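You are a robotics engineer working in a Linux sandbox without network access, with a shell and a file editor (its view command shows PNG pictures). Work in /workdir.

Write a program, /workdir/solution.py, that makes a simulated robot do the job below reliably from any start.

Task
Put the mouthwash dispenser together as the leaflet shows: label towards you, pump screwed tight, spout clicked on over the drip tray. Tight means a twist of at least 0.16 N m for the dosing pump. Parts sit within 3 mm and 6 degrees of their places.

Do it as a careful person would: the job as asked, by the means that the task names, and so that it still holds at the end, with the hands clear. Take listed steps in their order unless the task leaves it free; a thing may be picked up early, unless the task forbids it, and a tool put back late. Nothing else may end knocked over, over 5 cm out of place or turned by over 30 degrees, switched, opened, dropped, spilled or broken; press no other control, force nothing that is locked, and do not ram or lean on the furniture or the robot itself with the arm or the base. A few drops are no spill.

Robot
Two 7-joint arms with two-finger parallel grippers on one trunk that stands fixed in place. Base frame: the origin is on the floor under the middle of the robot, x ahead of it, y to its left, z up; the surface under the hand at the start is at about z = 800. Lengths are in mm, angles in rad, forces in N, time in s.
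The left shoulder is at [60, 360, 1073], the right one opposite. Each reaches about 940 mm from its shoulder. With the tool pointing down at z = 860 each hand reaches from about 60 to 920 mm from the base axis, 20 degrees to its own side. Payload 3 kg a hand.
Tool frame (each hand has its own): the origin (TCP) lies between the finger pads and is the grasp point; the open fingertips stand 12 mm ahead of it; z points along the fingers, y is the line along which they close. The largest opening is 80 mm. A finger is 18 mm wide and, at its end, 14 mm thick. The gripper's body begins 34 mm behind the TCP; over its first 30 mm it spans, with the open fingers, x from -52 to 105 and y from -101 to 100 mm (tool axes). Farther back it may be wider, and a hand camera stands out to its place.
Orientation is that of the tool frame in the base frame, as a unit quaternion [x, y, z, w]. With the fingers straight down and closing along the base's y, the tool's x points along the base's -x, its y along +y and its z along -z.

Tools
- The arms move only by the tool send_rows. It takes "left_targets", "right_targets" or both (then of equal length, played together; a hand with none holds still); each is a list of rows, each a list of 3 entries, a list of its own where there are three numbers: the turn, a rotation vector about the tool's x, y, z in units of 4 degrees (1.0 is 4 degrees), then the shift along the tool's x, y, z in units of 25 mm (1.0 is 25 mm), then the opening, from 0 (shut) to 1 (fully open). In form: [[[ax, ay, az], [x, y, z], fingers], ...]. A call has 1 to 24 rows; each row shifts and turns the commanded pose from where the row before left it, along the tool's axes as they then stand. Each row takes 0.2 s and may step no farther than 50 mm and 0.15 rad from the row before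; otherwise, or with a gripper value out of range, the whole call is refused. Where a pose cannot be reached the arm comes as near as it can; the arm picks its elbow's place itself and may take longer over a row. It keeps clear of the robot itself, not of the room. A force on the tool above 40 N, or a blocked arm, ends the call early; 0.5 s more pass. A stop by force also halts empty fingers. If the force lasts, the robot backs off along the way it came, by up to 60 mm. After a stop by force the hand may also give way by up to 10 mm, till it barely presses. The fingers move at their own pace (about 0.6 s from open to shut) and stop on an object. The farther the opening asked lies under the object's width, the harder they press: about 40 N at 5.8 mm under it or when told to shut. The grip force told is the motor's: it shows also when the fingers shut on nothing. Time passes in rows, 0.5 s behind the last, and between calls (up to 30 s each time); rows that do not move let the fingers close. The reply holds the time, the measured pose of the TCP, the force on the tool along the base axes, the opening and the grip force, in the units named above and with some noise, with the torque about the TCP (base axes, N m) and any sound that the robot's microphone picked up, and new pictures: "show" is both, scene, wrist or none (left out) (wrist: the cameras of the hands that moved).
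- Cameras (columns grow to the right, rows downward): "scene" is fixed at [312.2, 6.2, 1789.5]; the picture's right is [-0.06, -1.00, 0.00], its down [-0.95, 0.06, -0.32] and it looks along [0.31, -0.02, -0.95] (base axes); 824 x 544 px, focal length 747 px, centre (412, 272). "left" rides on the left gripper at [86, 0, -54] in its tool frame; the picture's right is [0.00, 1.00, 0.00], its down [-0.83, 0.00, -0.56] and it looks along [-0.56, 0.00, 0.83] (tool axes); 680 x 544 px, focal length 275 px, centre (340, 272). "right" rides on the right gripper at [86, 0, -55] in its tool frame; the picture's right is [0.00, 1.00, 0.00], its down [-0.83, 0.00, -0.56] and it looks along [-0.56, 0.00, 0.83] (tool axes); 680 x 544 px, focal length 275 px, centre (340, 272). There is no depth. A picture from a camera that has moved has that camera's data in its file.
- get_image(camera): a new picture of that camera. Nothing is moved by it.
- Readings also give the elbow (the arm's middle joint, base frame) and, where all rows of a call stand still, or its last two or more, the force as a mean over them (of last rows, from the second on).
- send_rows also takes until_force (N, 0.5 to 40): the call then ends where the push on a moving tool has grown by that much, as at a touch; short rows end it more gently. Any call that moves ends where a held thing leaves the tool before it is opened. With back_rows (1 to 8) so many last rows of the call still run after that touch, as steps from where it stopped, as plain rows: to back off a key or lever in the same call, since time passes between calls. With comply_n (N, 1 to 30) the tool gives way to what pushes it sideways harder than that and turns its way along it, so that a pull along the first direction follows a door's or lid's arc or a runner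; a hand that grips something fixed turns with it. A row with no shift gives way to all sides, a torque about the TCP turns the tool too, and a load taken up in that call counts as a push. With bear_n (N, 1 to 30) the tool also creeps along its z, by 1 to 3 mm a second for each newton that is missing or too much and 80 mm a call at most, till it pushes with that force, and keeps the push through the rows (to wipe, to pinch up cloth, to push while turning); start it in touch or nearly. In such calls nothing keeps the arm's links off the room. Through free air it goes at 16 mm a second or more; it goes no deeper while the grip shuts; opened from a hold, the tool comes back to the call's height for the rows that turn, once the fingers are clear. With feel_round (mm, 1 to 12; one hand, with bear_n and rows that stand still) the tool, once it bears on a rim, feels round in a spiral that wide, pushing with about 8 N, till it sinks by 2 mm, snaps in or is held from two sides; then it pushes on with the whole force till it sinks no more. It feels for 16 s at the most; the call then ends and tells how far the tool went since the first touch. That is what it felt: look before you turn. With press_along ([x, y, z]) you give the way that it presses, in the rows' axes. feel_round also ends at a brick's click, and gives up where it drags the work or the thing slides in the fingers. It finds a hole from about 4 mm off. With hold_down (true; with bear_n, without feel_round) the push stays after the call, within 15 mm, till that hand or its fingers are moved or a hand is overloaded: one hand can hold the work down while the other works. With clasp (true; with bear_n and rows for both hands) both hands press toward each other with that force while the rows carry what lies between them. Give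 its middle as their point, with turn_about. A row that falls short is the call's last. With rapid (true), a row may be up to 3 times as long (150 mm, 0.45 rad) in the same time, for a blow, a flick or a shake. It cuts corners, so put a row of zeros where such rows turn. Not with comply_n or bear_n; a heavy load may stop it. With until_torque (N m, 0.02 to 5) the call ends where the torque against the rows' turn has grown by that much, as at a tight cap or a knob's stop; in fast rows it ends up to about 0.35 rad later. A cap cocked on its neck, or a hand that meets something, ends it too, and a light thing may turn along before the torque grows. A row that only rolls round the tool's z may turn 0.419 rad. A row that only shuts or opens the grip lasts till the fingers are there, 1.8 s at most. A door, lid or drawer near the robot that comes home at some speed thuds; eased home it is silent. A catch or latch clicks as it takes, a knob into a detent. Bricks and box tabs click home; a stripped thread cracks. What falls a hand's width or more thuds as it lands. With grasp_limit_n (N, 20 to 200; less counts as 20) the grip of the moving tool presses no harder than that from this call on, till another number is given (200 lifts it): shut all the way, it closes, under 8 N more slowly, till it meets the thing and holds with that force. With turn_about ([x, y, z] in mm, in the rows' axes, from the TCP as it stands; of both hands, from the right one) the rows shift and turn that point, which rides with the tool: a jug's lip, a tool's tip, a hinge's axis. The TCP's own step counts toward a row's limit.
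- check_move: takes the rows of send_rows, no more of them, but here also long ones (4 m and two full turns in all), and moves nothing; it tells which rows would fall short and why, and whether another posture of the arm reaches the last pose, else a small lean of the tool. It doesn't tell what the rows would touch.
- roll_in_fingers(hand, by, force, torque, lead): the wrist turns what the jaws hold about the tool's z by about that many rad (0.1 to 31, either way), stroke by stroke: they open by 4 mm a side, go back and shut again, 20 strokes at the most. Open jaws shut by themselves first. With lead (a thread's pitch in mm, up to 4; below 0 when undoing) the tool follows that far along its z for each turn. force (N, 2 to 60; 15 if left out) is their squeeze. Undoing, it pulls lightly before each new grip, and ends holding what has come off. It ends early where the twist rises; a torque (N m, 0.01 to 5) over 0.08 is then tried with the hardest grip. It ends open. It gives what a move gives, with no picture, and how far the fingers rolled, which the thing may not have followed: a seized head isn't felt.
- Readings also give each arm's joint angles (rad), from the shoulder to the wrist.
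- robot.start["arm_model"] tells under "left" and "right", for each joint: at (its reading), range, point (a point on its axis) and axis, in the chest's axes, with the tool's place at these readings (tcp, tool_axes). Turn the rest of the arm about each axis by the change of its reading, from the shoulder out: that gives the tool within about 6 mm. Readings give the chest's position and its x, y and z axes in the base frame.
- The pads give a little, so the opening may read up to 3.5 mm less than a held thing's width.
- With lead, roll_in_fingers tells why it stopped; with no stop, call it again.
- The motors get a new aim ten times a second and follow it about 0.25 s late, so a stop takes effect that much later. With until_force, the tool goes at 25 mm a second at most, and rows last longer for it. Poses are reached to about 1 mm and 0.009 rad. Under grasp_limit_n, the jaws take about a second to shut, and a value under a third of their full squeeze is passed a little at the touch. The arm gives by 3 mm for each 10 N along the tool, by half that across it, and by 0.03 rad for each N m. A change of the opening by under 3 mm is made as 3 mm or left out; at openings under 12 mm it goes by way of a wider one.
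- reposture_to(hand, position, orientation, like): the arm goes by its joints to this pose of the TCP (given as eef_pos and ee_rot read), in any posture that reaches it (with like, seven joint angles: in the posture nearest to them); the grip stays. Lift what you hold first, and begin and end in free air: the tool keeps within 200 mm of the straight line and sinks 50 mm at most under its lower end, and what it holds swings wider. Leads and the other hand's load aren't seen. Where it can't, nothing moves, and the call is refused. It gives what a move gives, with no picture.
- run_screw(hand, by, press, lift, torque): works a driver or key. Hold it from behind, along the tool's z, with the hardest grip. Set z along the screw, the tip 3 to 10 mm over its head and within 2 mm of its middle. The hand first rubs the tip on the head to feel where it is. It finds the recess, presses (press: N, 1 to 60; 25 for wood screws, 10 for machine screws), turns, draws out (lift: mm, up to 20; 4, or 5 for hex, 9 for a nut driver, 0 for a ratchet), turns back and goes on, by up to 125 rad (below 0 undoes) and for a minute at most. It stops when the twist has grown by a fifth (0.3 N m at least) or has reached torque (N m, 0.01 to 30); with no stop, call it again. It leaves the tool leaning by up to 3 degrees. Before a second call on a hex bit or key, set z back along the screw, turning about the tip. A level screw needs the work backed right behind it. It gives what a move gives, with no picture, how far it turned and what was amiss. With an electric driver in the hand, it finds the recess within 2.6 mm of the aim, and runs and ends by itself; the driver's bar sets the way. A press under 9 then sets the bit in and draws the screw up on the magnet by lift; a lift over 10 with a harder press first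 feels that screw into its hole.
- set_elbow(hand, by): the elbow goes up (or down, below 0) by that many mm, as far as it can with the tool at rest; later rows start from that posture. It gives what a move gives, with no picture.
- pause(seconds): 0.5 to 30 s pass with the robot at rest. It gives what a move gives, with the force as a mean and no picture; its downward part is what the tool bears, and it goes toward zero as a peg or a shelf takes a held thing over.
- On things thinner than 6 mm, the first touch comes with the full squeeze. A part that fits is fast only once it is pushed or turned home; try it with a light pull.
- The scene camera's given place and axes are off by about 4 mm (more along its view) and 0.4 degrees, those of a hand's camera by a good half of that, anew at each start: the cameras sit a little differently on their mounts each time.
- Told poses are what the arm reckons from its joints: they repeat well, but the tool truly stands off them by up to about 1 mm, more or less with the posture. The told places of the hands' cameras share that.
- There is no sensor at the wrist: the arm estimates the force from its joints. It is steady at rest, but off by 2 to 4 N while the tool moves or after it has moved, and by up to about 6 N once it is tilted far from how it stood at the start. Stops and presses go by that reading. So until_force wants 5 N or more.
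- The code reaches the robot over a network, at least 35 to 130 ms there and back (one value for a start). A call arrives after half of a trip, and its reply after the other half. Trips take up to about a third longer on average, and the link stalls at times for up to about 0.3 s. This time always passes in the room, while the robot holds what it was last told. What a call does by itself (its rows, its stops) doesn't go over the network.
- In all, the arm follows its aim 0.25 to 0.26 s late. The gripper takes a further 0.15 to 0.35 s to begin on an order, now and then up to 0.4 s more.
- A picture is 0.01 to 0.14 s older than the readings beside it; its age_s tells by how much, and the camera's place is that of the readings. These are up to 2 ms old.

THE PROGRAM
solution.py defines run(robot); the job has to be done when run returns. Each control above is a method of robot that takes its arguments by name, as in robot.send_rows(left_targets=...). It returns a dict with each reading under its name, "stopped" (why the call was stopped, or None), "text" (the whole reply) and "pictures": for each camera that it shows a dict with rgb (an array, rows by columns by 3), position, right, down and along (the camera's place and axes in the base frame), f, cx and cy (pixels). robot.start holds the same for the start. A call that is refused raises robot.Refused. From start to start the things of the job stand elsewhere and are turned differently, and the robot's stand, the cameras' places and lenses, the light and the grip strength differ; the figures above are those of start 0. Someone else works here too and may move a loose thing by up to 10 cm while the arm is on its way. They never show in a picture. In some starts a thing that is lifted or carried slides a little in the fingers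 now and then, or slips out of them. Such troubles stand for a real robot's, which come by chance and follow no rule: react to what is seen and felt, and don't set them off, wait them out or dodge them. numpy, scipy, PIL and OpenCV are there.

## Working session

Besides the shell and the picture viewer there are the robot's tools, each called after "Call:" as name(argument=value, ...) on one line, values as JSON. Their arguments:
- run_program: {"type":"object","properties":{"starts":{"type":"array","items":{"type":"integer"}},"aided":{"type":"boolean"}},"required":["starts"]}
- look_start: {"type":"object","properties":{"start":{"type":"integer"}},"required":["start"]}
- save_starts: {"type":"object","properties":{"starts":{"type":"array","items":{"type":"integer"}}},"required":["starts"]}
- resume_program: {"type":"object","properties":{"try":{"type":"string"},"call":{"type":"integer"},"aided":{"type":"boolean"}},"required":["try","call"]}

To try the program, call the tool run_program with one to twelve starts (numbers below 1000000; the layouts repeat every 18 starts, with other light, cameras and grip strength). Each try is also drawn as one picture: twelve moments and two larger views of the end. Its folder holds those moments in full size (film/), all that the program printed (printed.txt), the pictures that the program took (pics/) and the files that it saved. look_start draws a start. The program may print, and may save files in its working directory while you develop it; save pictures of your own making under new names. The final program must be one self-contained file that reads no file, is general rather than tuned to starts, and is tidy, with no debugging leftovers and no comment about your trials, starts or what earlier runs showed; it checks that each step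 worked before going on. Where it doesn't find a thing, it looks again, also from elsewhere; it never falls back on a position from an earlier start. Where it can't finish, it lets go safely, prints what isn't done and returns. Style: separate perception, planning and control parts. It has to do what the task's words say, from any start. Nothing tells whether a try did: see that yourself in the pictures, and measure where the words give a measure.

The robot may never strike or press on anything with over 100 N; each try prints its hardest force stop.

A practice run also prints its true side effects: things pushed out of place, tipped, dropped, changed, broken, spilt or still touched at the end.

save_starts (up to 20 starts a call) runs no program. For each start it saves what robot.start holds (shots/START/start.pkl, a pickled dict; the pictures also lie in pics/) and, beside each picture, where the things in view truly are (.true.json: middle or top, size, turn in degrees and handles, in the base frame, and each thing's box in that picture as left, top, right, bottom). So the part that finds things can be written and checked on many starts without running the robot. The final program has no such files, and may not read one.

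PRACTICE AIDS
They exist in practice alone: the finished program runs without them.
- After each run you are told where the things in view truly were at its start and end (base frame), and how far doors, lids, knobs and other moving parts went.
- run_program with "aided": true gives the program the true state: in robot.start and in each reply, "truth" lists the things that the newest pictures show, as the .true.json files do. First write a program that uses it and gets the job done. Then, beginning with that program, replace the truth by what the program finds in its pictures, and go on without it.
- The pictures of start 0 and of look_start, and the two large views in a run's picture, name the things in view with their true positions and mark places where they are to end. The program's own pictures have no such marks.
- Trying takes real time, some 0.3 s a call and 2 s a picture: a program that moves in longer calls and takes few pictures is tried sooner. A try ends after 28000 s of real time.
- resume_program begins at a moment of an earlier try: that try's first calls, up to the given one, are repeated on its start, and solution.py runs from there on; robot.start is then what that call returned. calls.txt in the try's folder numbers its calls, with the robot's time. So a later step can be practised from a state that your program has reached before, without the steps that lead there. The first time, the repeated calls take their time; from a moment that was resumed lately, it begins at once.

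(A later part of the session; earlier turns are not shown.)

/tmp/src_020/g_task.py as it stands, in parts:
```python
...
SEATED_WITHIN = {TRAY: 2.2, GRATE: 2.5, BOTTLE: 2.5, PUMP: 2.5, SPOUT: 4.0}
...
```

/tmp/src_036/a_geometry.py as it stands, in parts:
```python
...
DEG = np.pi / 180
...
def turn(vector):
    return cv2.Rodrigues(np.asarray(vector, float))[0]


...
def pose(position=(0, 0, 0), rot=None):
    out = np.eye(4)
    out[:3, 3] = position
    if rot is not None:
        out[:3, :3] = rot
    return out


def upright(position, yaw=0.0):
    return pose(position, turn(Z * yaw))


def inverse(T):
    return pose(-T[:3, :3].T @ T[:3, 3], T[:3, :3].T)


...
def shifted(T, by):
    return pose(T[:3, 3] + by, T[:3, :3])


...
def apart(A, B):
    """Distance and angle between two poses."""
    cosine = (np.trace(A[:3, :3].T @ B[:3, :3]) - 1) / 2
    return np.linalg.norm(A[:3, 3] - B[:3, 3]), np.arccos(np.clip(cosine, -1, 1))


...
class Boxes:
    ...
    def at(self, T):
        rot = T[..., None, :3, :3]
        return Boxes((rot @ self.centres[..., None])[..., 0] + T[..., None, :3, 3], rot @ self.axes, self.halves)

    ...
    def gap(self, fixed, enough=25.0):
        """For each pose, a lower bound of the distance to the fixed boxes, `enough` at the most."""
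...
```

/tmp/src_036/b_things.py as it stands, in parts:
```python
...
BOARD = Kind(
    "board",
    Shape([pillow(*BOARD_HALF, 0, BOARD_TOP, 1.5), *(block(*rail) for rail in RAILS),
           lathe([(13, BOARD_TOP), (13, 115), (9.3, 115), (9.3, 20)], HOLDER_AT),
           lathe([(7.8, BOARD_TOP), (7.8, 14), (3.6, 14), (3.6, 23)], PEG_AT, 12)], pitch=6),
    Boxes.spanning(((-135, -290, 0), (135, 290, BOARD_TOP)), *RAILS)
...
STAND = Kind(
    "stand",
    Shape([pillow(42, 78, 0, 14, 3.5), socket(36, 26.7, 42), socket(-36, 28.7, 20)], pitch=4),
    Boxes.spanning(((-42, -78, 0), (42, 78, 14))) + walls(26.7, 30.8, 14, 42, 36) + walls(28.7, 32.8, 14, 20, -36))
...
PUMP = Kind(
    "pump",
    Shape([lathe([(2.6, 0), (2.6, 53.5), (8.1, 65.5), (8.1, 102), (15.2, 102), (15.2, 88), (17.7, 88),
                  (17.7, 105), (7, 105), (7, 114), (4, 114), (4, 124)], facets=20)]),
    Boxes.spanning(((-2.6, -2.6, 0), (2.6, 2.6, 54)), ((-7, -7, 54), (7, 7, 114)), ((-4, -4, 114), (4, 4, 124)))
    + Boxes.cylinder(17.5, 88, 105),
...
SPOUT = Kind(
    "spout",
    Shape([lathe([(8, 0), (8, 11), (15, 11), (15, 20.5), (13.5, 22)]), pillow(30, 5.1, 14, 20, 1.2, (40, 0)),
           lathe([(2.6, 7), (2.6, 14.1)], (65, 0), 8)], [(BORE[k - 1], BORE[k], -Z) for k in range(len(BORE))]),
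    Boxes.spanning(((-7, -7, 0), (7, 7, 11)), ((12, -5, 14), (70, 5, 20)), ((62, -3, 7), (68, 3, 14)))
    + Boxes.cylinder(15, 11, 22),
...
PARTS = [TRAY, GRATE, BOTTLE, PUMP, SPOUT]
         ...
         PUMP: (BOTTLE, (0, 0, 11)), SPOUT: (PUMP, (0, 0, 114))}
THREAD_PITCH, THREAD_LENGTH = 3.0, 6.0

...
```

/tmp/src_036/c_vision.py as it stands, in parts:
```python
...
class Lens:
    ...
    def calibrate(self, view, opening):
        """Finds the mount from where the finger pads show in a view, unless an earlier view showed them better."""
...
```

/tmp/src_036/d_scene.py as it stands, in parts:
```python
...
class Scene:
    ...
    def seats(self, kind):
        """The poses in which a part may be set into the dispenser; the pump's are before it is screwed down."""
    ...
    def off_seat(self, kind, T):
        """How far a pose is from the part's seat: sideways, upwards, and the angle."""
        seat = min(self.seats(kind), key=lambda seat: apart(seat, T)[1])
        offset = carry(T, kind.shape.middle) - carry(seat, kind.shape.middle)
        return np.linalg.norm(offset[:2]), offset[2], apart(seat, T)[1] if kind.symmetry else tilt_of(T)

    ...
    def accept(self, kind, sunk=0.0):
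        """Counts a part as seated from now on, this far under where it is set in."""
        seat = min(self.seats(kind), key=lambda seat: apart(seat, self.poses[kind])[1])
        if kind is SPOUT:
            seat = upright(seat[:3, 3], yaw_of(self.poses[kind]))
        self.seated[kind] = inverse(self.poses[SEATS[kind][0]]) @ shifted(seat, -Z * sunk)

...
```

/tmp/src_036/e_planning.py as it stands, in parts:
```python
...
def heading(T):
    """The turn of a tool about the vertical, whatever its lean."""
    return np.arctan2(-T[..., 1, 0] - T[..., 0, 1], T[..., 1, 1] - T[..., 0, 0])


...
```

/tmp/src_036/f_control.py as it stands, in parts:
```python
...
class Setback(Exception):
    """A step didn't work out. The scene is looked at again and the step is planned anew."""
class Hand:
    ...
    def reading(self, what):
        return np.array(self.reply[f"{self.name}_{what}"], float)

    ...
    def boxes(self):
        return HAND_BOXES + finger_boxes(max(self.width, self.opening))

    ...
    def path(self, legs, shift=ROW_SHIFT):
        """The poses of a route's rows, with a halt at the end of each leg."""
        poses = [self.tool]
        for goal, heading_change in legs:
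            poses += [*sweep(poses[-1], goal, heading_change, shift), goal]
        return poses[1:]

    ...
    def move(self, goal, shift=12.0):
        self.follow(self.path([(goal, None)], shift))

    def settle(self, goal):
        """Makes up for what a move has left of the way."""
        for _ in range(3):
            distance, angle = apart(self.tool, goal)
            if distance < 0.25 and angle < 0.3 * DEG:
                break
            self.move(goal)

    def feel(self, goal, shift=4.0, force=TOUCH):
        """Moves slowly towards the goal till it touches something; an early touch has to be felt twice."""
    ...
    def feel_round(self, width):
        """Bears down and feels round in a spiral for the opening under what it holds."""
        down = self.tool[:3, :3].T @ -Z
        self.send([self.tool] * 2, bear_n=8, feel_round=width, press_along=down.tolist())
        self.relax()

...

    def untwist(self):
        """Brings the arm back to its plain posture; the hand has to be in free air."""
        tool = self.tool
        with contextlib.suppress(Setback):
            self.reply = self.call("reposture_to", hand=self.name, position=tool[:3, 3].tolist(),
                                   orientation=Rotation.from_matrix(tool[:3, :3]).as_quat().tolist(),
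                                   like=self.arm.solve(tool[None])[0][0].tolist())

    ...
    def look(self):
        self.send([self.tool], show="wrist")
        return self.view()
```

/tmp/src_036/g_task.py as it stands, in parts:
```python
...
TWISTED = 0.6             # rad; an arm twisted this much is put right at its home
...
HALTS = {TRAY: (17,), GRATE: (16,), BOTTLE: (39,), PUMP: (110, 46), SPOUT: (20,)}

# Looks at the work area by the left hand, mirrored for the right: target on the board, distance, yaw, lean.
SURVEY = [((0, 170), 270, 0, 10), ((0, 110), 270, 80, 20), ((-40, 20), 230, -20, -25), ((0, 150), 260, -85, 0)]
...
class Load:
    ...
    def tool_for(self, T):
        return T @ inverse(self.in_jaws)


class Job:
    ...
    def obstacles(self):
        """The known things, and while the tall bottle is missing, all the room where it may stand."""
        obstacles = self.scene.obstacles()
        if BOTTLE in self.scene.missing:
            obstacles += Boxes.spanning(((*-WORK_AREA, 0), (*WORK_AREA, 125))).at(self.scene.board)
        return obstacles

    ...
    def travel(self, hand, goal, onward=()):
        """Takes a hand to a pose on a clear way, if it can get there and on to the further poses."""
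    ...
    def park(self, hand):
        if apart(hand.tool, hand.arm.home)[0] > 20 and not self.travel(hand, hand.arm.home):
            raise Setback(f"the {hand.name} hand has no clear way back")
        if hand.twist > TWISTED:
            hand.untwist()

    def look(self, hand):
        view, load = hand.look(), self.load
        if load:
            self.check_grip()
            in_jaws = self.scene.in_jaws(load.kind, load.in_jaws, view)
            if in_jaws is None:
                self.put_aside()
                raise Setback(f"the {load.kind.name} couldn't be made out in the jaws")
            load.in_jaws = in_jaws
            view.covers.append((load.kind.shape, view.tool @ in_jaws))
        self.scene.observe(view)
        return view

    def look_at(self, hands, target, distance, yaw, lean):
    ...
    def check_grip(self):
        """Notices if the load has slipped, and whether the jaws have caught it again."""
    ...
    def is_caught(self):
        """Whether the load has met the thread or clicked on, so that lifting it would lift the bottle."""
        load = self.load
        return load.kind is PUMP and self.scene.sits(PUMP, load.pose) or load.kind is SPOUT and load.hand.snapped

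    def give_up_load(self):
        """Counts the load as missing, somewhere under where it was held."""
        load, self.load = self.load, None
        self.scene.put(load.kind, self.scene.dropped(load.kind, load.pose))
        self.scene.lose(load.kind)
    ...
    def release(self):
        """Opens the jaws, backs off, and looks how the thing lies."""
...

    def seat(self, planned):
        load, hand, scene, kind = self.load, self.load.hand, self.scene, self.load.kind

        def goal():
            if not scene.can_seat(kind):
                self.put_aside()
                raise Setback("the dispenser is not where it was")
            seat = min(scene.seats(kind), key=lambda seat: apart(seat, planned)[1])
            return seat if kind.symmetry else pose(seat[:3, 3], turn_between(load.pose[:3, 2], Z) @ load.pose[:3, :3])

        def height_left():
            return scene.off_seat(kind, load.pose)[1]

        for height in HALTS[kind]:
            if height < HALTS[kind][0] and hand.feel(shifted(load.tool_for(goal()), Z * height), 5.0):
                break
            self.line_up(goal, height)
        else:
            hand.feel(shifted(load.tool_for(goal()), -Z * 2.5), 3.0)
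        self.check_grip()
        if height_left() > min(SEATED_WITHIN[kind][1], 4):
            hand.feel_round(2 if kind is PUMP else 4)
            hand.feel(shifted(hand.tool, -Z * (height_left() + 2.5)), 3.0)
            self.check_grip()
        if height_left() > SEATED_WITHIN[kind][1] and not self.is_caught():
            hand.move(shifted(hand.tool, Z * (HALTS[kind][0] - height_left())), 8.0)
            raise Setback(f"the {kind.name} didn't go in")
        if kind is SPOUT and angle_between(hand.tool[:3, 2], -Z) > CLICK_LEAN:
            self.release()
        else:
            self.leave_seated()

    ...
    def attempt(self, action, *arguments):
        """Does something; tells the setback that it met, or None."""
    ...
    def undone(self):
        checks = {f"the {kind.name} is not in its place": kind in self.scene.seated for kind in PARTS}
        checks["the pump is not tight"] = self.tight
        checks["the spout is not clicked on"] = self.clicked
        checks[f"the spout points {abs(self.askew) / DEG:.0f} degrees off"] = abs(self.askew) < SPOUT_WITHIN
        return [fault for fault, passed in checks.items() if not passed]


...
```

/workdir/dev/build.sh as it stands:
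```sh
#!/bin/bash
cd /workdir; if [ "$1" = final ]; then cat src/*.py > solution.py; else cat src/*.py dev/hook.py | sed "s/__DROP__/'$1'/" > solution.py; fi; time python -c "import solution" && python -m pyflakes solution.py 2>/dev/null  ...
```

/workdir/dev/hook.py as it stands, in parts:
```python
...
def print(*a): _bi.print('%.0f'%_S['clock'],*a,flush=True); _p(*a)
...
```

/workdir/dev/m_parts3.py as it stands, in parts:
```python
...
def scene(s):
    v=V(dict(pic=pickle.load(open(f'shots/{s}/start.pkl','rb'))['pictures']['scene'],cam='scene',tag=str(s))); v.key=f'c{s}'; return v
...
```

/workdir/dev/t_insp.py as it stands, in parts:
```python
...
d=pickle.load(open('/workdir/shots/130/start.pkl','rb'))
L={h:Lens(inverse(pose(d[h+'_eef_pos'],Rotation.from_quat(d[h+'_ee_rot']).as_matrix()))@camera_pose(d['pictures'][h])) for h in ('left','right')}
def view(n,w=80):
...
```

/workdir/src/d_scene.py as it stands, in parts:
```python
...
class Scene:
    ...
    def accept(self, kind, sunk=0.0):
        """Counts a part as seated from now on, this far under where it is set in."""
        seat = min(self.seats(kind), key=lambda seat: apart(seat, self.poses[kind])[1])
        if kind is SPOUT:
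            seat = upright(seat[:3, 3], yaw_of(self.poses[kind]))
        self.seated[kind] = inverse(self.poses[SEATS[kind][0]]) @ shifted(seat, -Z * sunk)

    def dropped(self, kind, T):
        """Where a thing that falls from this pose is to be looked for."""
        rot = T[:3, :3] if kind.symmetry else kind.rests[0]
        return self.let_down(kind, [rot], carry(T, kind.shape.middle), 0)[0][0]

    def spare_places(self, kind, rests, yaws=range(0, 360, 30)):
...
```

Call:
resume_program(try="036_start140", call=317)

```text
start 140: the program ran to its end; ended at 830 s after 28 calls; force stops 0; side effects: gd head is still touched; picture: runs/039_start140/film.png
truly, at the start (base frame, mm): drip tray middle [761.0, 176.0, 820.0], turned -123.0 degrees; drip grate middle [793.0, 16.0, 820.0], turned 175.0 degrees; square mouthwash bottle middle [662.0, 260.0, 865.0], turned 59.0 degrees; dosing pump middle [803.0, -306.0, 819.0], turned -136.0 degrees; pump spout middle [806.0, -57.0, 818.0], turned 14.0 degrees; dispenser stand middle [700.0, -10.0, 830.0], turned -90.0 degrees; grey work board middle [740.0, -10.0, 857.0], turned -90.0 degrees
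truly, at the end (base frame, mm): drip grate middle [701.0, -45.0, 849.0], turned -90.0 degrees; square mouthwash bottle middle [700.0, 28.0, 880.0], turned -90.0 degrees; dosing pump middle [700.0, 29.0, 897.0], turned -180.0 degrees; pump spout middle [702.0, 9.0, 971.0], turned -90.0 degrees; dispenser stand middle [700.0, -10.0, 830.0], turned -90.0 degrees; grey work board middle [740.0, -10.0, 857.0], turned -90.0 degrees; dispenser leaflet middle [983.0, -10.0, 933.0], turned -90.0 degrees; measuring jug middle [970.0, 320.0, 872.0], turned 140.0 degrees
width 4 off 0 705.6 [701.3, 27.7, 971.5] [-0.3, 1.4, 8.0] None ]]
width 6 off 0 726.4 [699.4, 32.9, 972.0] [1.8, -1.9, 6.2] None 01, 1.0]]
width 8 off 0 747.1 [697.1, 31.9, 972.2] [1.4, -0.1, 8.8] None 01, 1.0]]
width 6 off -5.5 767.7 [699.0, 26.1, 972.5] [0.2, -0.8, 5.6] None ]]
width 4 off -5.5 788.5 [701.7, 21.4, 971.4] [-0.2, 0.6, 8.9] None ]]
width 6 off 1.5 809.3 [701.4, 34.5, 971.8] [-1.3, -1.2, 9.2] None 01, 1.0]]
width 8 off 1.5 830.2 [701.7, 34.5, 972.0] [-1.2, -2.4, 9.4] None ]]
```

```bash
cd /workdir; cat > solution.py <<'E'
import numpy as np
from scipy.spatial.transform import Rotation as R
def run(robot):
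    r=robot.start; M=R.from_quat(r['left_ee_rot']).as_matrix()
    def go(r,p,n=1,**k):
        d=M.T@(np.array(p)-r['left_eef_pos'])/25/n
        return robot.send_rows(left_targets=[[[0,0,0],d.tolist(),0]]*n+[[[0,0,0],[0,0,0],0]],**k)
    p0=np.array(r['left_eef_pos'])
    for off in (-1,-2,-3,-4,-5,-6,-7):
        r=go(r,[*r['left_eef_pos'][:2],p0[2]+3]); r=go(r,p0+[0,off,3]); a=r['left_eef_pos']; r=go(r,p0+[0,off,-6],3,until_force=6,show='wrist' if off in(-1,-4) else 'none')
        print(off,a,r['left_eef_pos'],r['left_ft_force'],bool(r['stopped']))
E
```

```text
(no output)
```

Call:
resume_program(try="036_start140", call=317)

```text
start 140: the program ran to its end; ended at 709 s after 21 calls; force stops 0; side effects: gd head is still touched; picture: runs/040_start140/film.png
truly, at the start (base frame, mm): drip tray middle [761.0, 176.0, 820.0], turned -123.0 degrees; drip grate middle [793.0, 16.0, 820.0], turned 175.0 degrees; square mouthwash bottle middle [662.0, 260.0, 865.0], turned 59.0 degrees; dosing pump middle [803.0, -306.0, 819.0], turned -136.0 degrees; pump spout middle [806.0, -57.0, 818.0], turned 14.0 degrees; dispenser stand middle [700.0, -10.0, 830.0], turned -90.0 degrees; grey work board middle [740.0, -10.0, 857.0], turned -90.0 degrees
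truly, at the end (base frame, mm): square mouthwash bottle middle [700.0, 25.0, 879.0], turned -90.0 degrees; dosing pump middle [700.0, 25.0, 896.0], turned -180.0 degrees; pump spout middle [701.0, -5.0, 970.0], turned -90.0 degrees; dispenser stand middle [700.0, -10.0, 830.0], turned -90.0 degrees; grey work board middle [740.0, -10.0, 857.0], turned -90.0 degrees; dispenser leaflet middle [983.0, -10.0, 933.0], turned -90.0 degrees; measuring jug middle [970.0, 320.0, 872.0], turned 140.0 degrees
-1 [701.2, 26.5, 973.6] [701.1, 26.1, 971.2] [-1.1, 1.4, 0.3] True
-2 [700.3, 25.5, 974.3] [700.4, 24.7, 969.7] [-1.5, -0.9, 0.6] True
-3 [700.4, 24.8, 974.2] [701.1, 23.7, 970.2] [0.6, -0.7, 2.1] True
-4 [701.0, 23.9, 974.2] [701.1, 22.9, 964.9] [0.6, 1.1, 0.9] False
-5 [700.0, 22.4, 974.2] [701.1, 22.2, 965.2] [-0.3, -0.1, -0.1] False
-6 [700.6, 21.6, 974.3] [700.4, 21.5, 965.5] [0.6, -1.0, 0.3] False
-7 [700.5, 19.8, 974.7] [701.6, 20.8, 971.9] [0.3, -0.3, 0.0] True
```

```bash
cd /workdir; python - <<'E'
def sub(f,a,b):
    s=open(f).read(); assert s.count(a)==1,(f,a); open(f,'w').write(s.replace(a,b))
F,G='src/f_control.py','src/g_task.py'
sub(F,'''    def untwist(self):
        """Brings the arm back to its plain posture; the hand has to be in free air."""
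        tool = self.tool
''','''    def untwist(self):
        """Brings the arm back to its plain posture at its home; the hand has to be near there."""
        tool = self.arm.home
''')
sub(G,'''        if apart(hand.tool, hand.arm.home)[0] > 20 and not self.travel(hand, hand.arm.home):
            raise Setback(f"the {hand.name} hand has no clear way back")
        if hand.twist > TWISTED:
            hand.untwist()
''','''        if apart(hand.tool, hand.arm.home)[0] > 20 and not self.travel(hand, hand.arm.home):
            self.withdraw(hand)
        elif hand.twist > TWISTED:
            hand.untwist()

    def withdraw(self, hand):
        """Frees an arm that can't turn its hand back: takes the hand up and home as it is, and untwists it there."""
        start, home = hand.tool, hand.arm.home
        over = shifted(start, Z * max(home[2, 3] - start[2, 3], 0))
        legs = [(over, None), (pose(home[:3, 3], start[:3, :3]), None)]
        gaps = self.boxes(hand).at(np.array([start, *hand.path(legs, 8.0)])).gap(self.obstacles())
        if gaps.min() > min(gaps[0] - 1.5, 4):
            hand.send(hand.path(legs, 16.0))
        if apart(hand.tool, home)[0] < 100:
            hand.untwist()
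        if apart(hand.tool, home)[0] > 20:
            raise Setback(f"the {hand.name} hand has no clear way back")
''')
sub(G,'''        load = self.load
        self.look(load.hand)
        load.hand.move(shifted(load.tool_for(goal), Z * 12))
        load.hand.feel(shifted(load.tool_for(goal), -Z * 3))
        self.failed.append(load.tool_for(goal))
        self.release()
''','''        """Lowers the load till it touches. So near the table, only a small slide in the jaws is made up for."""
        load, hand, tool = self.load, self.load.hand, self.load.tool_for(goal)
        self.look(hand)
        distance, angle = apart(load.tool_for(goal), tool)
        if distance < 10 and angle < 10 * DEG:
            tool = load.tool_for(goal)
        hand.move(shifted(tool, Z * 12))
        hand.feel(shifted(tool, -Z * 3))
        self.failed.append(tool)
        self.release()
''')
sub(G,'''        def height_left():
            return scene.off_seat(kind, load.pose)[1]

''','')
sub(G,'''        if height_left() > min(SEATED_WITHIN[kind][1], 4):
            hand.feel_round(2 if kind is PUMP else 4)
            hand.feel(shifted(hand.tool, -Z * (height_left() + 2.5)), 3.0)
            self.check_grip()
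        if height_left() > SEATED_WITHIN[kind][1] and not self.is_caught():
            hand.move(shifted(hand.tool, Z * (HALTS[kind][0] - height_left())), 8.0)
''','''        if kind is SPOUT:
            self.probe()
        elif self.height_left() > min(SEATED_WITHIN[kind][1], 4):
            hand.feel_round(2 if kind is PUMP else 4)
            hand.feel(shifted(hand.tool, -Z * (self.height_left() + 2.5)), 3.0)
            self.check_grip()
        if self.height_left() > SEATED_WITHIN[kind][1] and not self.is_caught():
            hand.move(shifted(hand.tool, Z * (HALTS[kind][0] - self.height_left())), 8.0)
''')
sub(G,'''    def seat(self, planned):
''','''    def height_left(self):
        return self.scene.off_seat(self.load.kind, self.load.pose)[1]

    def probe(self):
        """If the spout stands on the stem, tries it at spots round there; a spiral would drag the bottle along."""
        hand, clear = self.load.hand, max(self.height_left(), STEM_HEIGHT) + 3
        seated = shifted(hand.tool, -Z * self.height_left())
        for spot in PROBES:
            if self.height_left() < SEATED_WITHIN[SPOUT][1] or self.is_caught():
                return
            tool = shifted(seated, turn(Z * heading(seated)) @ (*spot, 0))
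            hand.move(shifted(hand.tool, Z * (clear - self.height_left())))
            hand.settle(shifted(tool, Z * clear))
            hand.feel(shifted(tool, -Z * 2.5), 3.0)
            self.check_grip()

    def seat(self, planned):
''')
sub(G,'''# Looks at the work area''','''# Spots at which the spout is tried: mm along the camera's line of sight, where a look judges worst, and across it.
PROBES = [(2.3, 0), (-2.3, 0), (4.6, 0), (-4.6, 0), (1.2, 2), (-1.2, -2), (1.2, -2), (-1.2, 2)]

# Looks at the work area''')
sub('src/b_things.py','THREAD_PITCH, THREAD_LENGTH = 3.0, 6.0','THREAD_PITCH, THREAD_LENGTH, STEM_HEIGHT = 3.0, 6.0, 10.0')
E
grep -n "def apart" -A4 src/a_geometry.py; grep -n "def shifted" -A3 src/a_geometry.py
cat > dev/resume_hook.py <<'E'

import pickle as _pk
def run(robot):
    now=robot.start; robot.start=_pk.load(open('/workdir/shots/140/start.pkl','rb')) if 0 else _START
    job=Job(robot); sc=job.scene
    for h in job.hands: h.reply=now; h.opening=0 if h.width<35 else h.width
    sc.poses[BOARD]=upright((740,-10,800),0); sc.poses[STAND]=upright((700,-10,809),0); sc.missing={}
    for k in PARTS[:4]:
        sc.poses[k]=shifted(sc.seats(k)[0],-Z*THREAD_LENGTH*(k is PUMP)); sc.accept(k,THREAD_LENGTH*(k is PUMP))
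    sc.faces[:]=[(50,50),(0,50),(0,50),(0,50)]; job.tight=job.surveyed=True
    send0=Hand.send
    def send(h,poses,**k):
        r=send0(h,poses,**k); print('%.0f'%h.reply['clock'],h.name,h.tool[:3,3].round(1),h.reading('ft_force'),h.reply.get('heard',''),(r or '')[:70]); return r
    Hand.send=send
    left,right=job.hands
    if now['clock']<700:
        left.lens.mount=_MOUNT
        job.load=Load(SPOUT,left,inverse(left.tool)@shifted(sc.seats(SPOUT)[0],Z*10.5))
        job.probe(); print('height',job.height_left()); print(job.attempt(job.leave_seated),job.clicked,job.undone())
    else:
        print(right.reading('joint angles')); print(job.attempt(job.park,right)); print(right.tool[:3,3],right.reading('joint angles'),right.reply['stopped'])
E
```

```text
83:def apart(A, B):
84-    """Distance and angle between two poses."""
85-    cosine = (np.trace(A[:3, :3].T @ B[:3, :3]) - 1) / 2
86-    return np.linalg.norm(A[:3, 3] - B[:3, 3]), np.arccos(np.clip(cosine, -1, 1))
87-
72:def shifted(T, by):
73-    return pose(T[:3, 3] + by, T[:3, :3])
74-
75-
```

Call:
save_starts(starts=[140])

```text
shots/140: start.pkl, pics/000_scene.true.json, pics/000_right.true.json, pics/000_left.true.json
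```

```bash
cd /workdir; python - <<'E'
import pickle,glob,numpy as np
d=pickle.load(open('shots/140/start.pkl','rb'))
def plain(x):
    if isinstance(x,np.ndarray): return x.tolist()
    if isinstance(x,dict): return {k:plain(v) for k,v in x.items() if k not in('rgb','text')}
    if isinstance(x,(list,tuple)): return [plain(v) for v in x]
    return x.item() if isinstance(x,np.generic) else x
src=''.join(open(f).read() for f in sorted(glob.glob('src/*.py')))
hook=open('dev/resume_hook.py').read().replace("        left.lens.mount=_MOUNT\n","        left.lens.mount=_MOUNT\n")
import sys; sys.path.insert(0,'dev')
ns={}; exec(src,ns)
h='left'; R=ns['Rotation']; L=ns['Lens'](ns['inverse'](ns['pose'](d[h+'_eef_pos'],R.from_quat(d[h+'_ee_rot']).as_matrix()))@ns['camera_pose'](d['pictures'][h]))
v=ns['View'](d['pictures'][h],d[h+'_eef_pos'],80,L); L.calibrate(v,80); print(L.quality,(L.mount-L.told)[:3,3])
open('solution.py','w').write(src+f'\n_START={plain(d)!r}\n_MOUNT=np.array({L.mount.tolist()!r})\n'+hook)
E
python -c "import solution"
```

```text
0.8961451956716665 [ 0.52990546  1.11430988 -0.90726969]
```

Call:
resume_program(try="036_start140", call=317)

```text
start 140: the program ran to its end; ended at 709 s after 19 calls; force stops 0; side effects: none; picture: runs/042_start140/film.png
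truly, at the start (base frame, mm): drip tray middle [761.0, 176.0, 820.0], turned -123.0 degrees; drip grate middle [793.0, 16.0, 820.0], turned 175.0 degrees; square mouthwash bottle middle [662.0, 260.0, 865.0], turned 59.0 degrees; dosing pump middle [803.0, -306.0, 819.0], turned -136.0 degrees; pump spout middle [806.0, -57.0, 818.0], turned 14.0 degrees; dispenser stand middle [700.0, -10.0, 830.0], turned -90.0 degrees; grey work board middle [740.0, -10.0, 857.0], turned -90.0 degrees
truly, at the end (base frame, mm): drip tray middle [700.0, -45.0, 834.0], turned 90.0 degrees; drip grate middle [701.0, -45.0, 849.0], turned -90.0 degrees; square mouthwash bottle middle [700.0, 26.0, 879.0], turned -90.0 degrees; dosing pump middle [700.0, 26.0, 896.0], turned 180.0 degrees; pump spout middle [700.0, -1.0, 959.0], turned -90.0 degrees; dispenser stand middle [700.0, -10.0, 830.0], turned -90.0 degrees; grey work board middle [740.0, -10.0, 857.0], turned -90.0 degrees; dispenser leaflet middle [983.0, -10.0, 933.0], turned -90.0 degrees; measuring jug middle [970.0, 320.0, 872.0], turned 140.0 degrees
686 left [700.5  27.2 974.8] [-0.4  0.   0.5]  
687 left [701.   25.3 973.7] [-0.1  0.5  1.3]  
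688 left [700.9  25.  974.7] [-0.7  0.7  0.9]  
689 left [700.5  24.8 974.2] [-0.2  0.8  0.4]  
691 left [700.5  25.6 963.2] [-0.1  0.3  2. ]  stopped in row 7 (left hand): the force on the tool changed by as much
height 2.154491078207002
692 left [700.5  25.6 963.2] [-0.2  0.4  1.9]  
694 left [700.5  25.6 963.2] [0.1 0.4 1.5]  
695 left [700.6  25.3 963.1] [-0.1  0.2  4.5]  
696 left [700.7  24.5 962.9] [-0.8  0.1  9.4]  
697 left [700.8  24.6 962.8] [-1.8 -0.4 12.8]  
698 left [700.7  24.4 962.7] [-0.9  0.2 14.5]  
700 left [701.   24.3 962.7] [-2.2  0.  16.2]  
701 left [701.   24.1 962.6] [-1.5  0.7 17.8]  
702 left [701.4  24.  962.3] [-2.3  1.4 20.9]  
703 left [700.8  24.1 961.2] [-1.1  0.6 20.8] snap 
704 left [700.3  25.2 962.2] [ 0.3 -0.2 -0.2]  
706 left [700.3  25.1 962.3] [0.4 0.4 0.9]  
708 left [ 700.4   26.5 1022.4] [ 0.6 -0.5 -1.7]  
708 left [ 700.5   26.6 1022.4] [ 0.7 -0.6 -1.8]  
None True []
```

Call:
resume_program(try="036_start140", call=377)

```text
start 140: the program ran to its end; ended at 850 s after 5 calls; force stops 0; side effects: none; picture: runs/043_start140/film.png
truly, at the start (base frame, mm): drip tray middle [761.0, 176.0, 820.0], turned -123.0 degrees; drip grate middle [793.0, 16.0, 820.0], turned 175.0 degrees; square mouthwash bottle middle [662.0, 260.0, 865.0], turned 59.0 degrees; dosing pump middle [803.0, -306.0, 819.0], turned -136.0 degrees; pump spout middle [806.0, -57.0, 818.0], turned 14.0 degrees; dispenser stand middle [700.0, -10.0, 830.0], turned -90.0 degrees; grey work board middle [740.0, -10.0, 857.0], turned -90.0 degrees
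truly, at the end (base frame, mm): drip tray middle [700.0, -45.0, 834.0], turned 90.0 degrees; drip grate middle [701.0, -45.0, 849.0], turned -90.0 degrees; square mouthwash bottle middle [700.0, 26.0, 879.0], turned -90.0 degrees; dosing pump middle [700.0, 26.0, 896.0], turned -179.0 degrees; pump spout middle [525.0, -188.0, 809.0], turned -86.0 degrees; dispenser stand middle [700.0, -10.0, 830.0], turned -90.0 degrees; grey work board middle [740.0, -10.0, 857.0], turned -90.0 degrees; cleaning check card middle [730.0, -490.0, 800.0], turned -88.0 degrees; check stamp middle [900.0, -410.0, 834.0], turned -90.0 degrees
[-0.508  0.651  0.691  1.784 -2.525 -0.562  2.066]
850 right [ 534.2 -236.6  968.9] [ 0.3 -0.2  0.4]  
Setback: the right hand has no clear way back.
the right hand has no clear way back
[ 534.2 -236.6  968.9] [-0.937  0.513  0.892  2.126 -2.423 -0.574  1.799] None
```

```bash
cd /workdir && ls && wc -l src/*.py && cat dev/build.sh && cat dev/resume_hook.py && diff -r /tmp/src_036 src
```

```text
dev
dump.py
pics
runs
shots
solution.py
src
start0
v
   247 src/a_geometry.py
   161 src/b_things.py
   377 src/c_vision.py
   384 src/d_scene.py
   379 src/e_planning.py
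   157 src/f_control.py
   572 src/g_task.py
  2277 total
#!/bin/bash
cd /workdir; if [ "$1" = final ]; then cat src/*.py > solution.py; else cat src/*.py dev/hook.py | sed "s/__DROP__/'$1'/" > solution.py; fi; time python -c "import solution" && python -m pyflakes solution.py 2>/dev/null | head

import pickle as _pk
def run(robot):
    now=robot.start; robot.start=_pk.load(open('/workdir/shots/140/start.pkl','rb')) if 0 else _START
    job=Job(robot); sc=job.scene
    for h in job.hands: h.reply=now; h.opening=0 if h.width<35 else h.width
    sc.poses[BOARD]=upright((740,-10,800),0); sc.poses[STAND]=upright((700,-10,809),0); sc.missing={}
    for k in PARTS[:4]:
        sc.poses[k]=shifted(sc.seats(k)[0],-Z*THREAD_LENGTH*(k is PUMP)); sc.accept(k,THREAD_LENGTH*(k is PUMP))
    sc.faces[:]=[(50,50),(0,50),(0,50),(0,50)]; job.tight=job.surveyed=True
    send0=Hand.send
    def send(h,poses,**k):
        r=send0(h,poses,**k); print('%.0f'%h.reply['clock'],h.name,h.tool[:3,3].round(1),h.reading('ft_force'),h.reply.get('heard',''),(r or '')[:70]); return r
    Hand.send=send
    left,right=job.hands
    if now['clock']<700:
        left.lens.mount=_MOUNT
        job.load=Load(SPOUT,left,inverse(left.tool)@shifted(sc.seats(SPOUT)[0],Z*10.5))
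        job.probe(); print('height',job.height_left()); print(job.attempt(job.leave_seated),job.clicked,job.undone())
    else:
        print(right.reading('joint angles')); print(job.attempt(job.park,right)); print(right.tool[:3,3],right.reading('joint angles'),right.reply['stopped'])
diff -r /tmp/src_036/b_things.py src/b_things.py
118c118
< THREAD_PITCH, THREAD_LENGTH = 3.0, 6.0
---
> THREAD_PITCH, THREAD_LENGTH, STEM_HEIGHT = 3.0, 6.0, 10.0
diff -r /tmp/src_036/f_control.py src/f_control.py
130,131c130,131
<         """Brings the arm back to its plain posture; the hand has to be in free air."""
<         tool = self.tool
---
>         """Brings the arm back to its plain posture at its home; the hand has to be near there."""
>         tool = self.arm.home
diff -r /tmp/src_036/g_task.py src/g_task.py
17a18,20
> # Spots at which the spout is tried: mm along the camera's line of sight, where a look judges worst, and across it.
> PROBES = [(2.3, 0), (-2.3, 0), (4.6, 0), (-4.6, 0), (1.2, 2), (-1.2, -2), (1.2, -2), (-1.2, 2)]
> 
94,95c97,98
<             raise Setback(f"the {hand.name} hand has no clear way back")
<         if hand.twist > TWISTED:
---
>             self.withdraw(hand)
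>         elif hand.twist > TWISTED:
97a101,113
>     def withdraw(self, hand):
>         """Frees an arm that can't turn its hand back: takes the hand up and home as it is, and untwists it there."""
>         start, home = hand.tool, hand.arm.home
>         over = shifted(start, Z * max(home[2, 3] - start[2, 3], 0))
>         legs = [(over, None), (pose(home[:3, 3], start[:3, :3]), None)]
>         gaps = self.boxes(hand).at(np.array([start, *hand.path(legs, 8.0)])).gap(self.obstacles())
>         if gaps.min() > min(gaps[0] - 1.5, 4):
>             hand.send(hand.path(legs, 16.0))
>         if apart(hand.tool, home)[0] < 100:
>             hand.untwist()
>         if apart(hand.tool, home)[0] > 20:
>             raise Setback(f"the {hand.name} hand has no clear way back")
> 
338,342c354,362
<         load = self.load
<         self.look(load.hand)
<         load.hand.move(shifted(load.tool_for(goal), Z * 12))
<         load.hand.feel(shifted(load.tool_for(goal), -Z * 3))
<         self.failed.append(load.tool_for(goal))
---
>         """Lowers the load till it touches. So near the table, only a small slide in the jaws is made up for."""
>         load, hand, tool = self.load, self.load.hand, self.load.tool_for(goal)
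>         self.look(hand)
>         distance, angle = apart(load.tool_for(goal), tool)
>         if distance < 10 and angle < 10 * DEG:
>             tool = load.tool_for(goal)
>         hand.move(shifted(tool, Z * 12))
>         hand.feel(shifted(tool, -Z * 3))
>         self.failed.append(tool)
359a380,395
>     def height_left(self):
>         return self.scene.off_seat(self.load.kind, self.load.pose)[1]
> 
>     def probe(self):
>         """If the spout stands on the stem, tries it at spots round there; a spiral would drag the bottle along."""
>         hand, clear = self.load.hand, max(self.height_left(), STEM_HEIGHT) + 3
>         seated = shifted(hand.tool, -Z * self.height_left())
>         for spot in PROBES:
>             if self.height_left() < SEATED_WITHIN[SPOUT][1] or self.is_caught():
>                 return
>             tool = shifted(seated, turn(Z * heading(seated)) @ (*spot, 0))
>             hand.move(shifted(hand.tool, Z * (clear - self.height_left())))
>             hand.settle(shifted(tool, Z * clear))
>             hand.feel(shifted(tool, -Z * 2.5), 3.0)
>             self.check_grip()
> 
370,372d405
<         def height_left():
<             return scene.off_seat(kind, load.pose)[1]
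< 
380c413,415
<         if height_left() > min(SEATED_WITHIN[kind][1], 4):
---
>         if kind is SPOUT:
>             self.probe()
>         elif self.height_left() > min(SEATED_WITHIN[kind][1], 4):
382c417
<             hand.feel(shifted(hand.tool, -Z * (height_left() + 2.5)), 3.0)
---
>             hand.feel(shifted(hand.tool, -Z * (self.height_left() + 2.5)), 3.0)
384,385c419,420
<         if height_left() > SEATED_WITHIN[kind][1] and not self.is_caught():
<             hand.move(shifted(hand.tool, Z * (HALTS[kind][0] - height_left())), 8.0)
---
>         if self.height_left() > SEATED_WITHIN[kind][1] and not self.is_caught():
>             hand.move(shifted(hand.tool, Z * (HALTS[kind][0] - self.height_left())), 8.0)
```

```bash
cd /workdir && cat src/f_control.py
```

```text
# ======================================================================================
# Control: one hand's moves, grip and looks
# ======================================================================================

TURN_UNIT, SHIFT_UNIT, MOST_ROWS = 4 * DEG, 25.0, 24
TOUCH = 6.0               # N
STIFFNESS = 1.6           # N for each mm that the hand is told to go into something


class Setback(Exception):
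    """A step didn't work out. The scene is looked at again and the step is planned anew."""


class Hand:
    def __init__(self, robot, name):
        self.robot, self.name, self.reply = robot, name, robot.start
        self.arm = Arm(name, robot.start)
        self.lens = Lens(inverse(self.tool) @ camera_pose(robot.start["pictures"][name]))
        self.opening = FULL_OPENING
        self.emptied = False  # whether what the jaws held has left them since they were last worked
        self.snapped = False  # whether something has snapped since they took hold

    def reading(self, what):
        return np.array(self.reply[f"{self.name}_{what}"], float)

    @property
    def tool(self):
        return pose(self.reading("eef_pos"), Rotation.from_quat(self.reading("ee_rot")).as_matrix())

    @property
    def width(self):
        return float(self.reading("gripper_width"))

    @property
    def twist(self):
        """How far the upper arm is turned out of the plain posture."""
        return abs(self.reading("joint angles")[2])

    @property
    def boxes(self):
        return HAND_BOXES + finger_boxes(max(self.width, self.opening))

    def call(self, control, **arguments):
        try:
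            return getattr(self.robot, control)(**arguments)
        except self.robot.Refused as refusal:
            raise Setback(f"the robot refused a move: {refusal}") from None

    def rows(self, poses):
        steps = [inverse(A) @ B for A, B in zip([self.tool, *poses], poses)]
        return [[(turn_vector(step[:3, :3]) / TURN_UNIT).tolist(), (step[:3, 3] / SHIFT_UNIT).tolist(),
                 self.opening / FULL_OPENING] for step in steps]

    def send(self, poses, **options):
        """Plays one row for each pose; tells why the hand was stopped, or None."""
        rows = self.rows(poses)
        for first in range(0, len(rows), MOST_ROWS):
            self.reply = self.call("send_rows", **{f"{self.name}_targets": rows[first:first + MOST_ROWS]}, **options)
            self.snapped |= "snap" in str(self.reply.get("heard"))
            if self.reply["stopped"]:
                self.emptied |= "left the tool" in self.reply["stopped"]
                break
        return self.reply["stopped"]

    def reaches(self, poses):
        """Whether the robot says that the hand can follow these poses."""
        sample = [poses[k] for k in np.unique(np.linspace(0, len(poses) - 1, MOST_ROWS).round().astype(int))]
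        return "fall short" not in self.call("check_move", **{f"{self.name}_targets": self.rows(sample)})["text"]

    def path(self, legs, shift=ROW_SHIFT):
        """The poses of a route's rows, with a halt at the end of each leg."""
        poses = [self.tool]
        for goal, heading_change in legs:
            poses += [*sweep(poses[-1], goal, heading_change, shift), goal]
        return poses[1:]

    def follow(self, poses, may_correct=True):
        stopped = self.send(poses)
        if stopped:
            raise Setback(f"the {self.name} hand was stopped: {stopped}")
        distance, angle = apart(self.tool, poses[-1])
        if distance > 5 or angle > 3 * DEG:
            if not may_correct or distance > 15 or np.linalg.norm(self.reading("ft_force")) > 2 * TOUCH:
                raise Setback(f"the {self.name} hand fell short by {distance:.0f} mm")
            self.follow(self.path([(poses[-1], None)], 5.0), may_correct=False)

    def move(self, goal, shift=12.0):
        self.follow(self.path([(goal, None)], shift))

    def settle(self, goal):
        """Makes up for what a move has left of the way."""
        for _ in range(3):
            distance, angle = apart(self.tool, goal)
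            if distance < 0.25 and angle < 0.3 * DEG:
                break
            self.move(goal)

    def feel(self, goal, shift=4.0, force=TOUCH):
        """Moves slowly towards the goal till it touches something; an early touch has to be felt twice."""
        left = np.inf
        while self.send(self.path([(goal, None)], shift), until_force=force) and not self.emptied:
            left, before = apart(self.tool, goal)[0], left
            if left < 5 or left > before - 1.5:
                return True
        return False

    def feel_round(self, width):
        """Bears down and feels round in a spiral for the opening under what it holds."""
        down = self.tool[:3, :3].T @ -Z
        self.send([self.tool] * 2, bear_n=8, feel_round=width, press_along=down.tolist())
        self.relax()

    def press(self, most):
        """Pushes straight down, harder and harder, till something snaps."""
        pushed = 0.0
        while not self.snapped and self.reading("ft_force")[2] < most and pushed < 1.5 * most / STIFFNESS:
            step = 2.5 if self.reading("ft_force")[2] < 12 else 1.2
            pushed += step
            if self.send([shifted(self.tool, -Z * step)] * 3):
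                return
        self.relax()

    def relax(self):
        """Takes back a downward push."""
        self.send(self.path([(shifted(self.tool, Z * max(self.reading("ft_force")[2], 0) / STIFFNESS), None)], 5.0))

    def untwist(self):
        """Brings the arm back to its plain posture at its home; the hand has to be near there."""
        tool = self.arm.home
        with contextlib.suppress(Setback):
            self.reply = self.call("reposture_to", hand=self.name, position=tool[:3, 3].tolist(),
                                   orientation=Rotation.from_matrix(tool[:3, :3]).as_quat().tolist(),
                                   like=self.arm.solve(tool[None])[0][0].tolist())

    def screw(self, turns, torque):
        """Rolls what is between the jaws clockwise; tells whether the twist rose to the torque."""
        self.reply = self.call("roll_in_fingers", hand=self.name, by=turns * 2 * np.pi, force=15, torque=torque,
                               lead=THREAD_PITCH)
        self.opening = self.width
        return "torque asked for" in (self.reply["stopped"] or "")

    def jaws(self, opening):
        self.opening = float(np.clip(opening, 0, FULL_OPENING))
        self.send([self.tool])
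        self.emptied = False

    def view(self):
        view = View(self.reply["pictures"][self.name], self.reading("eef_pos"), self.width, self.lens)
        if self.lens.quality < 0.75 and self.width > FULL_OPENING - 1:
            self.lens.calibrate(view, self.width)
        return view

    def look(self):
        self.send([self.tool], show="wrist")
        return self.view()
```

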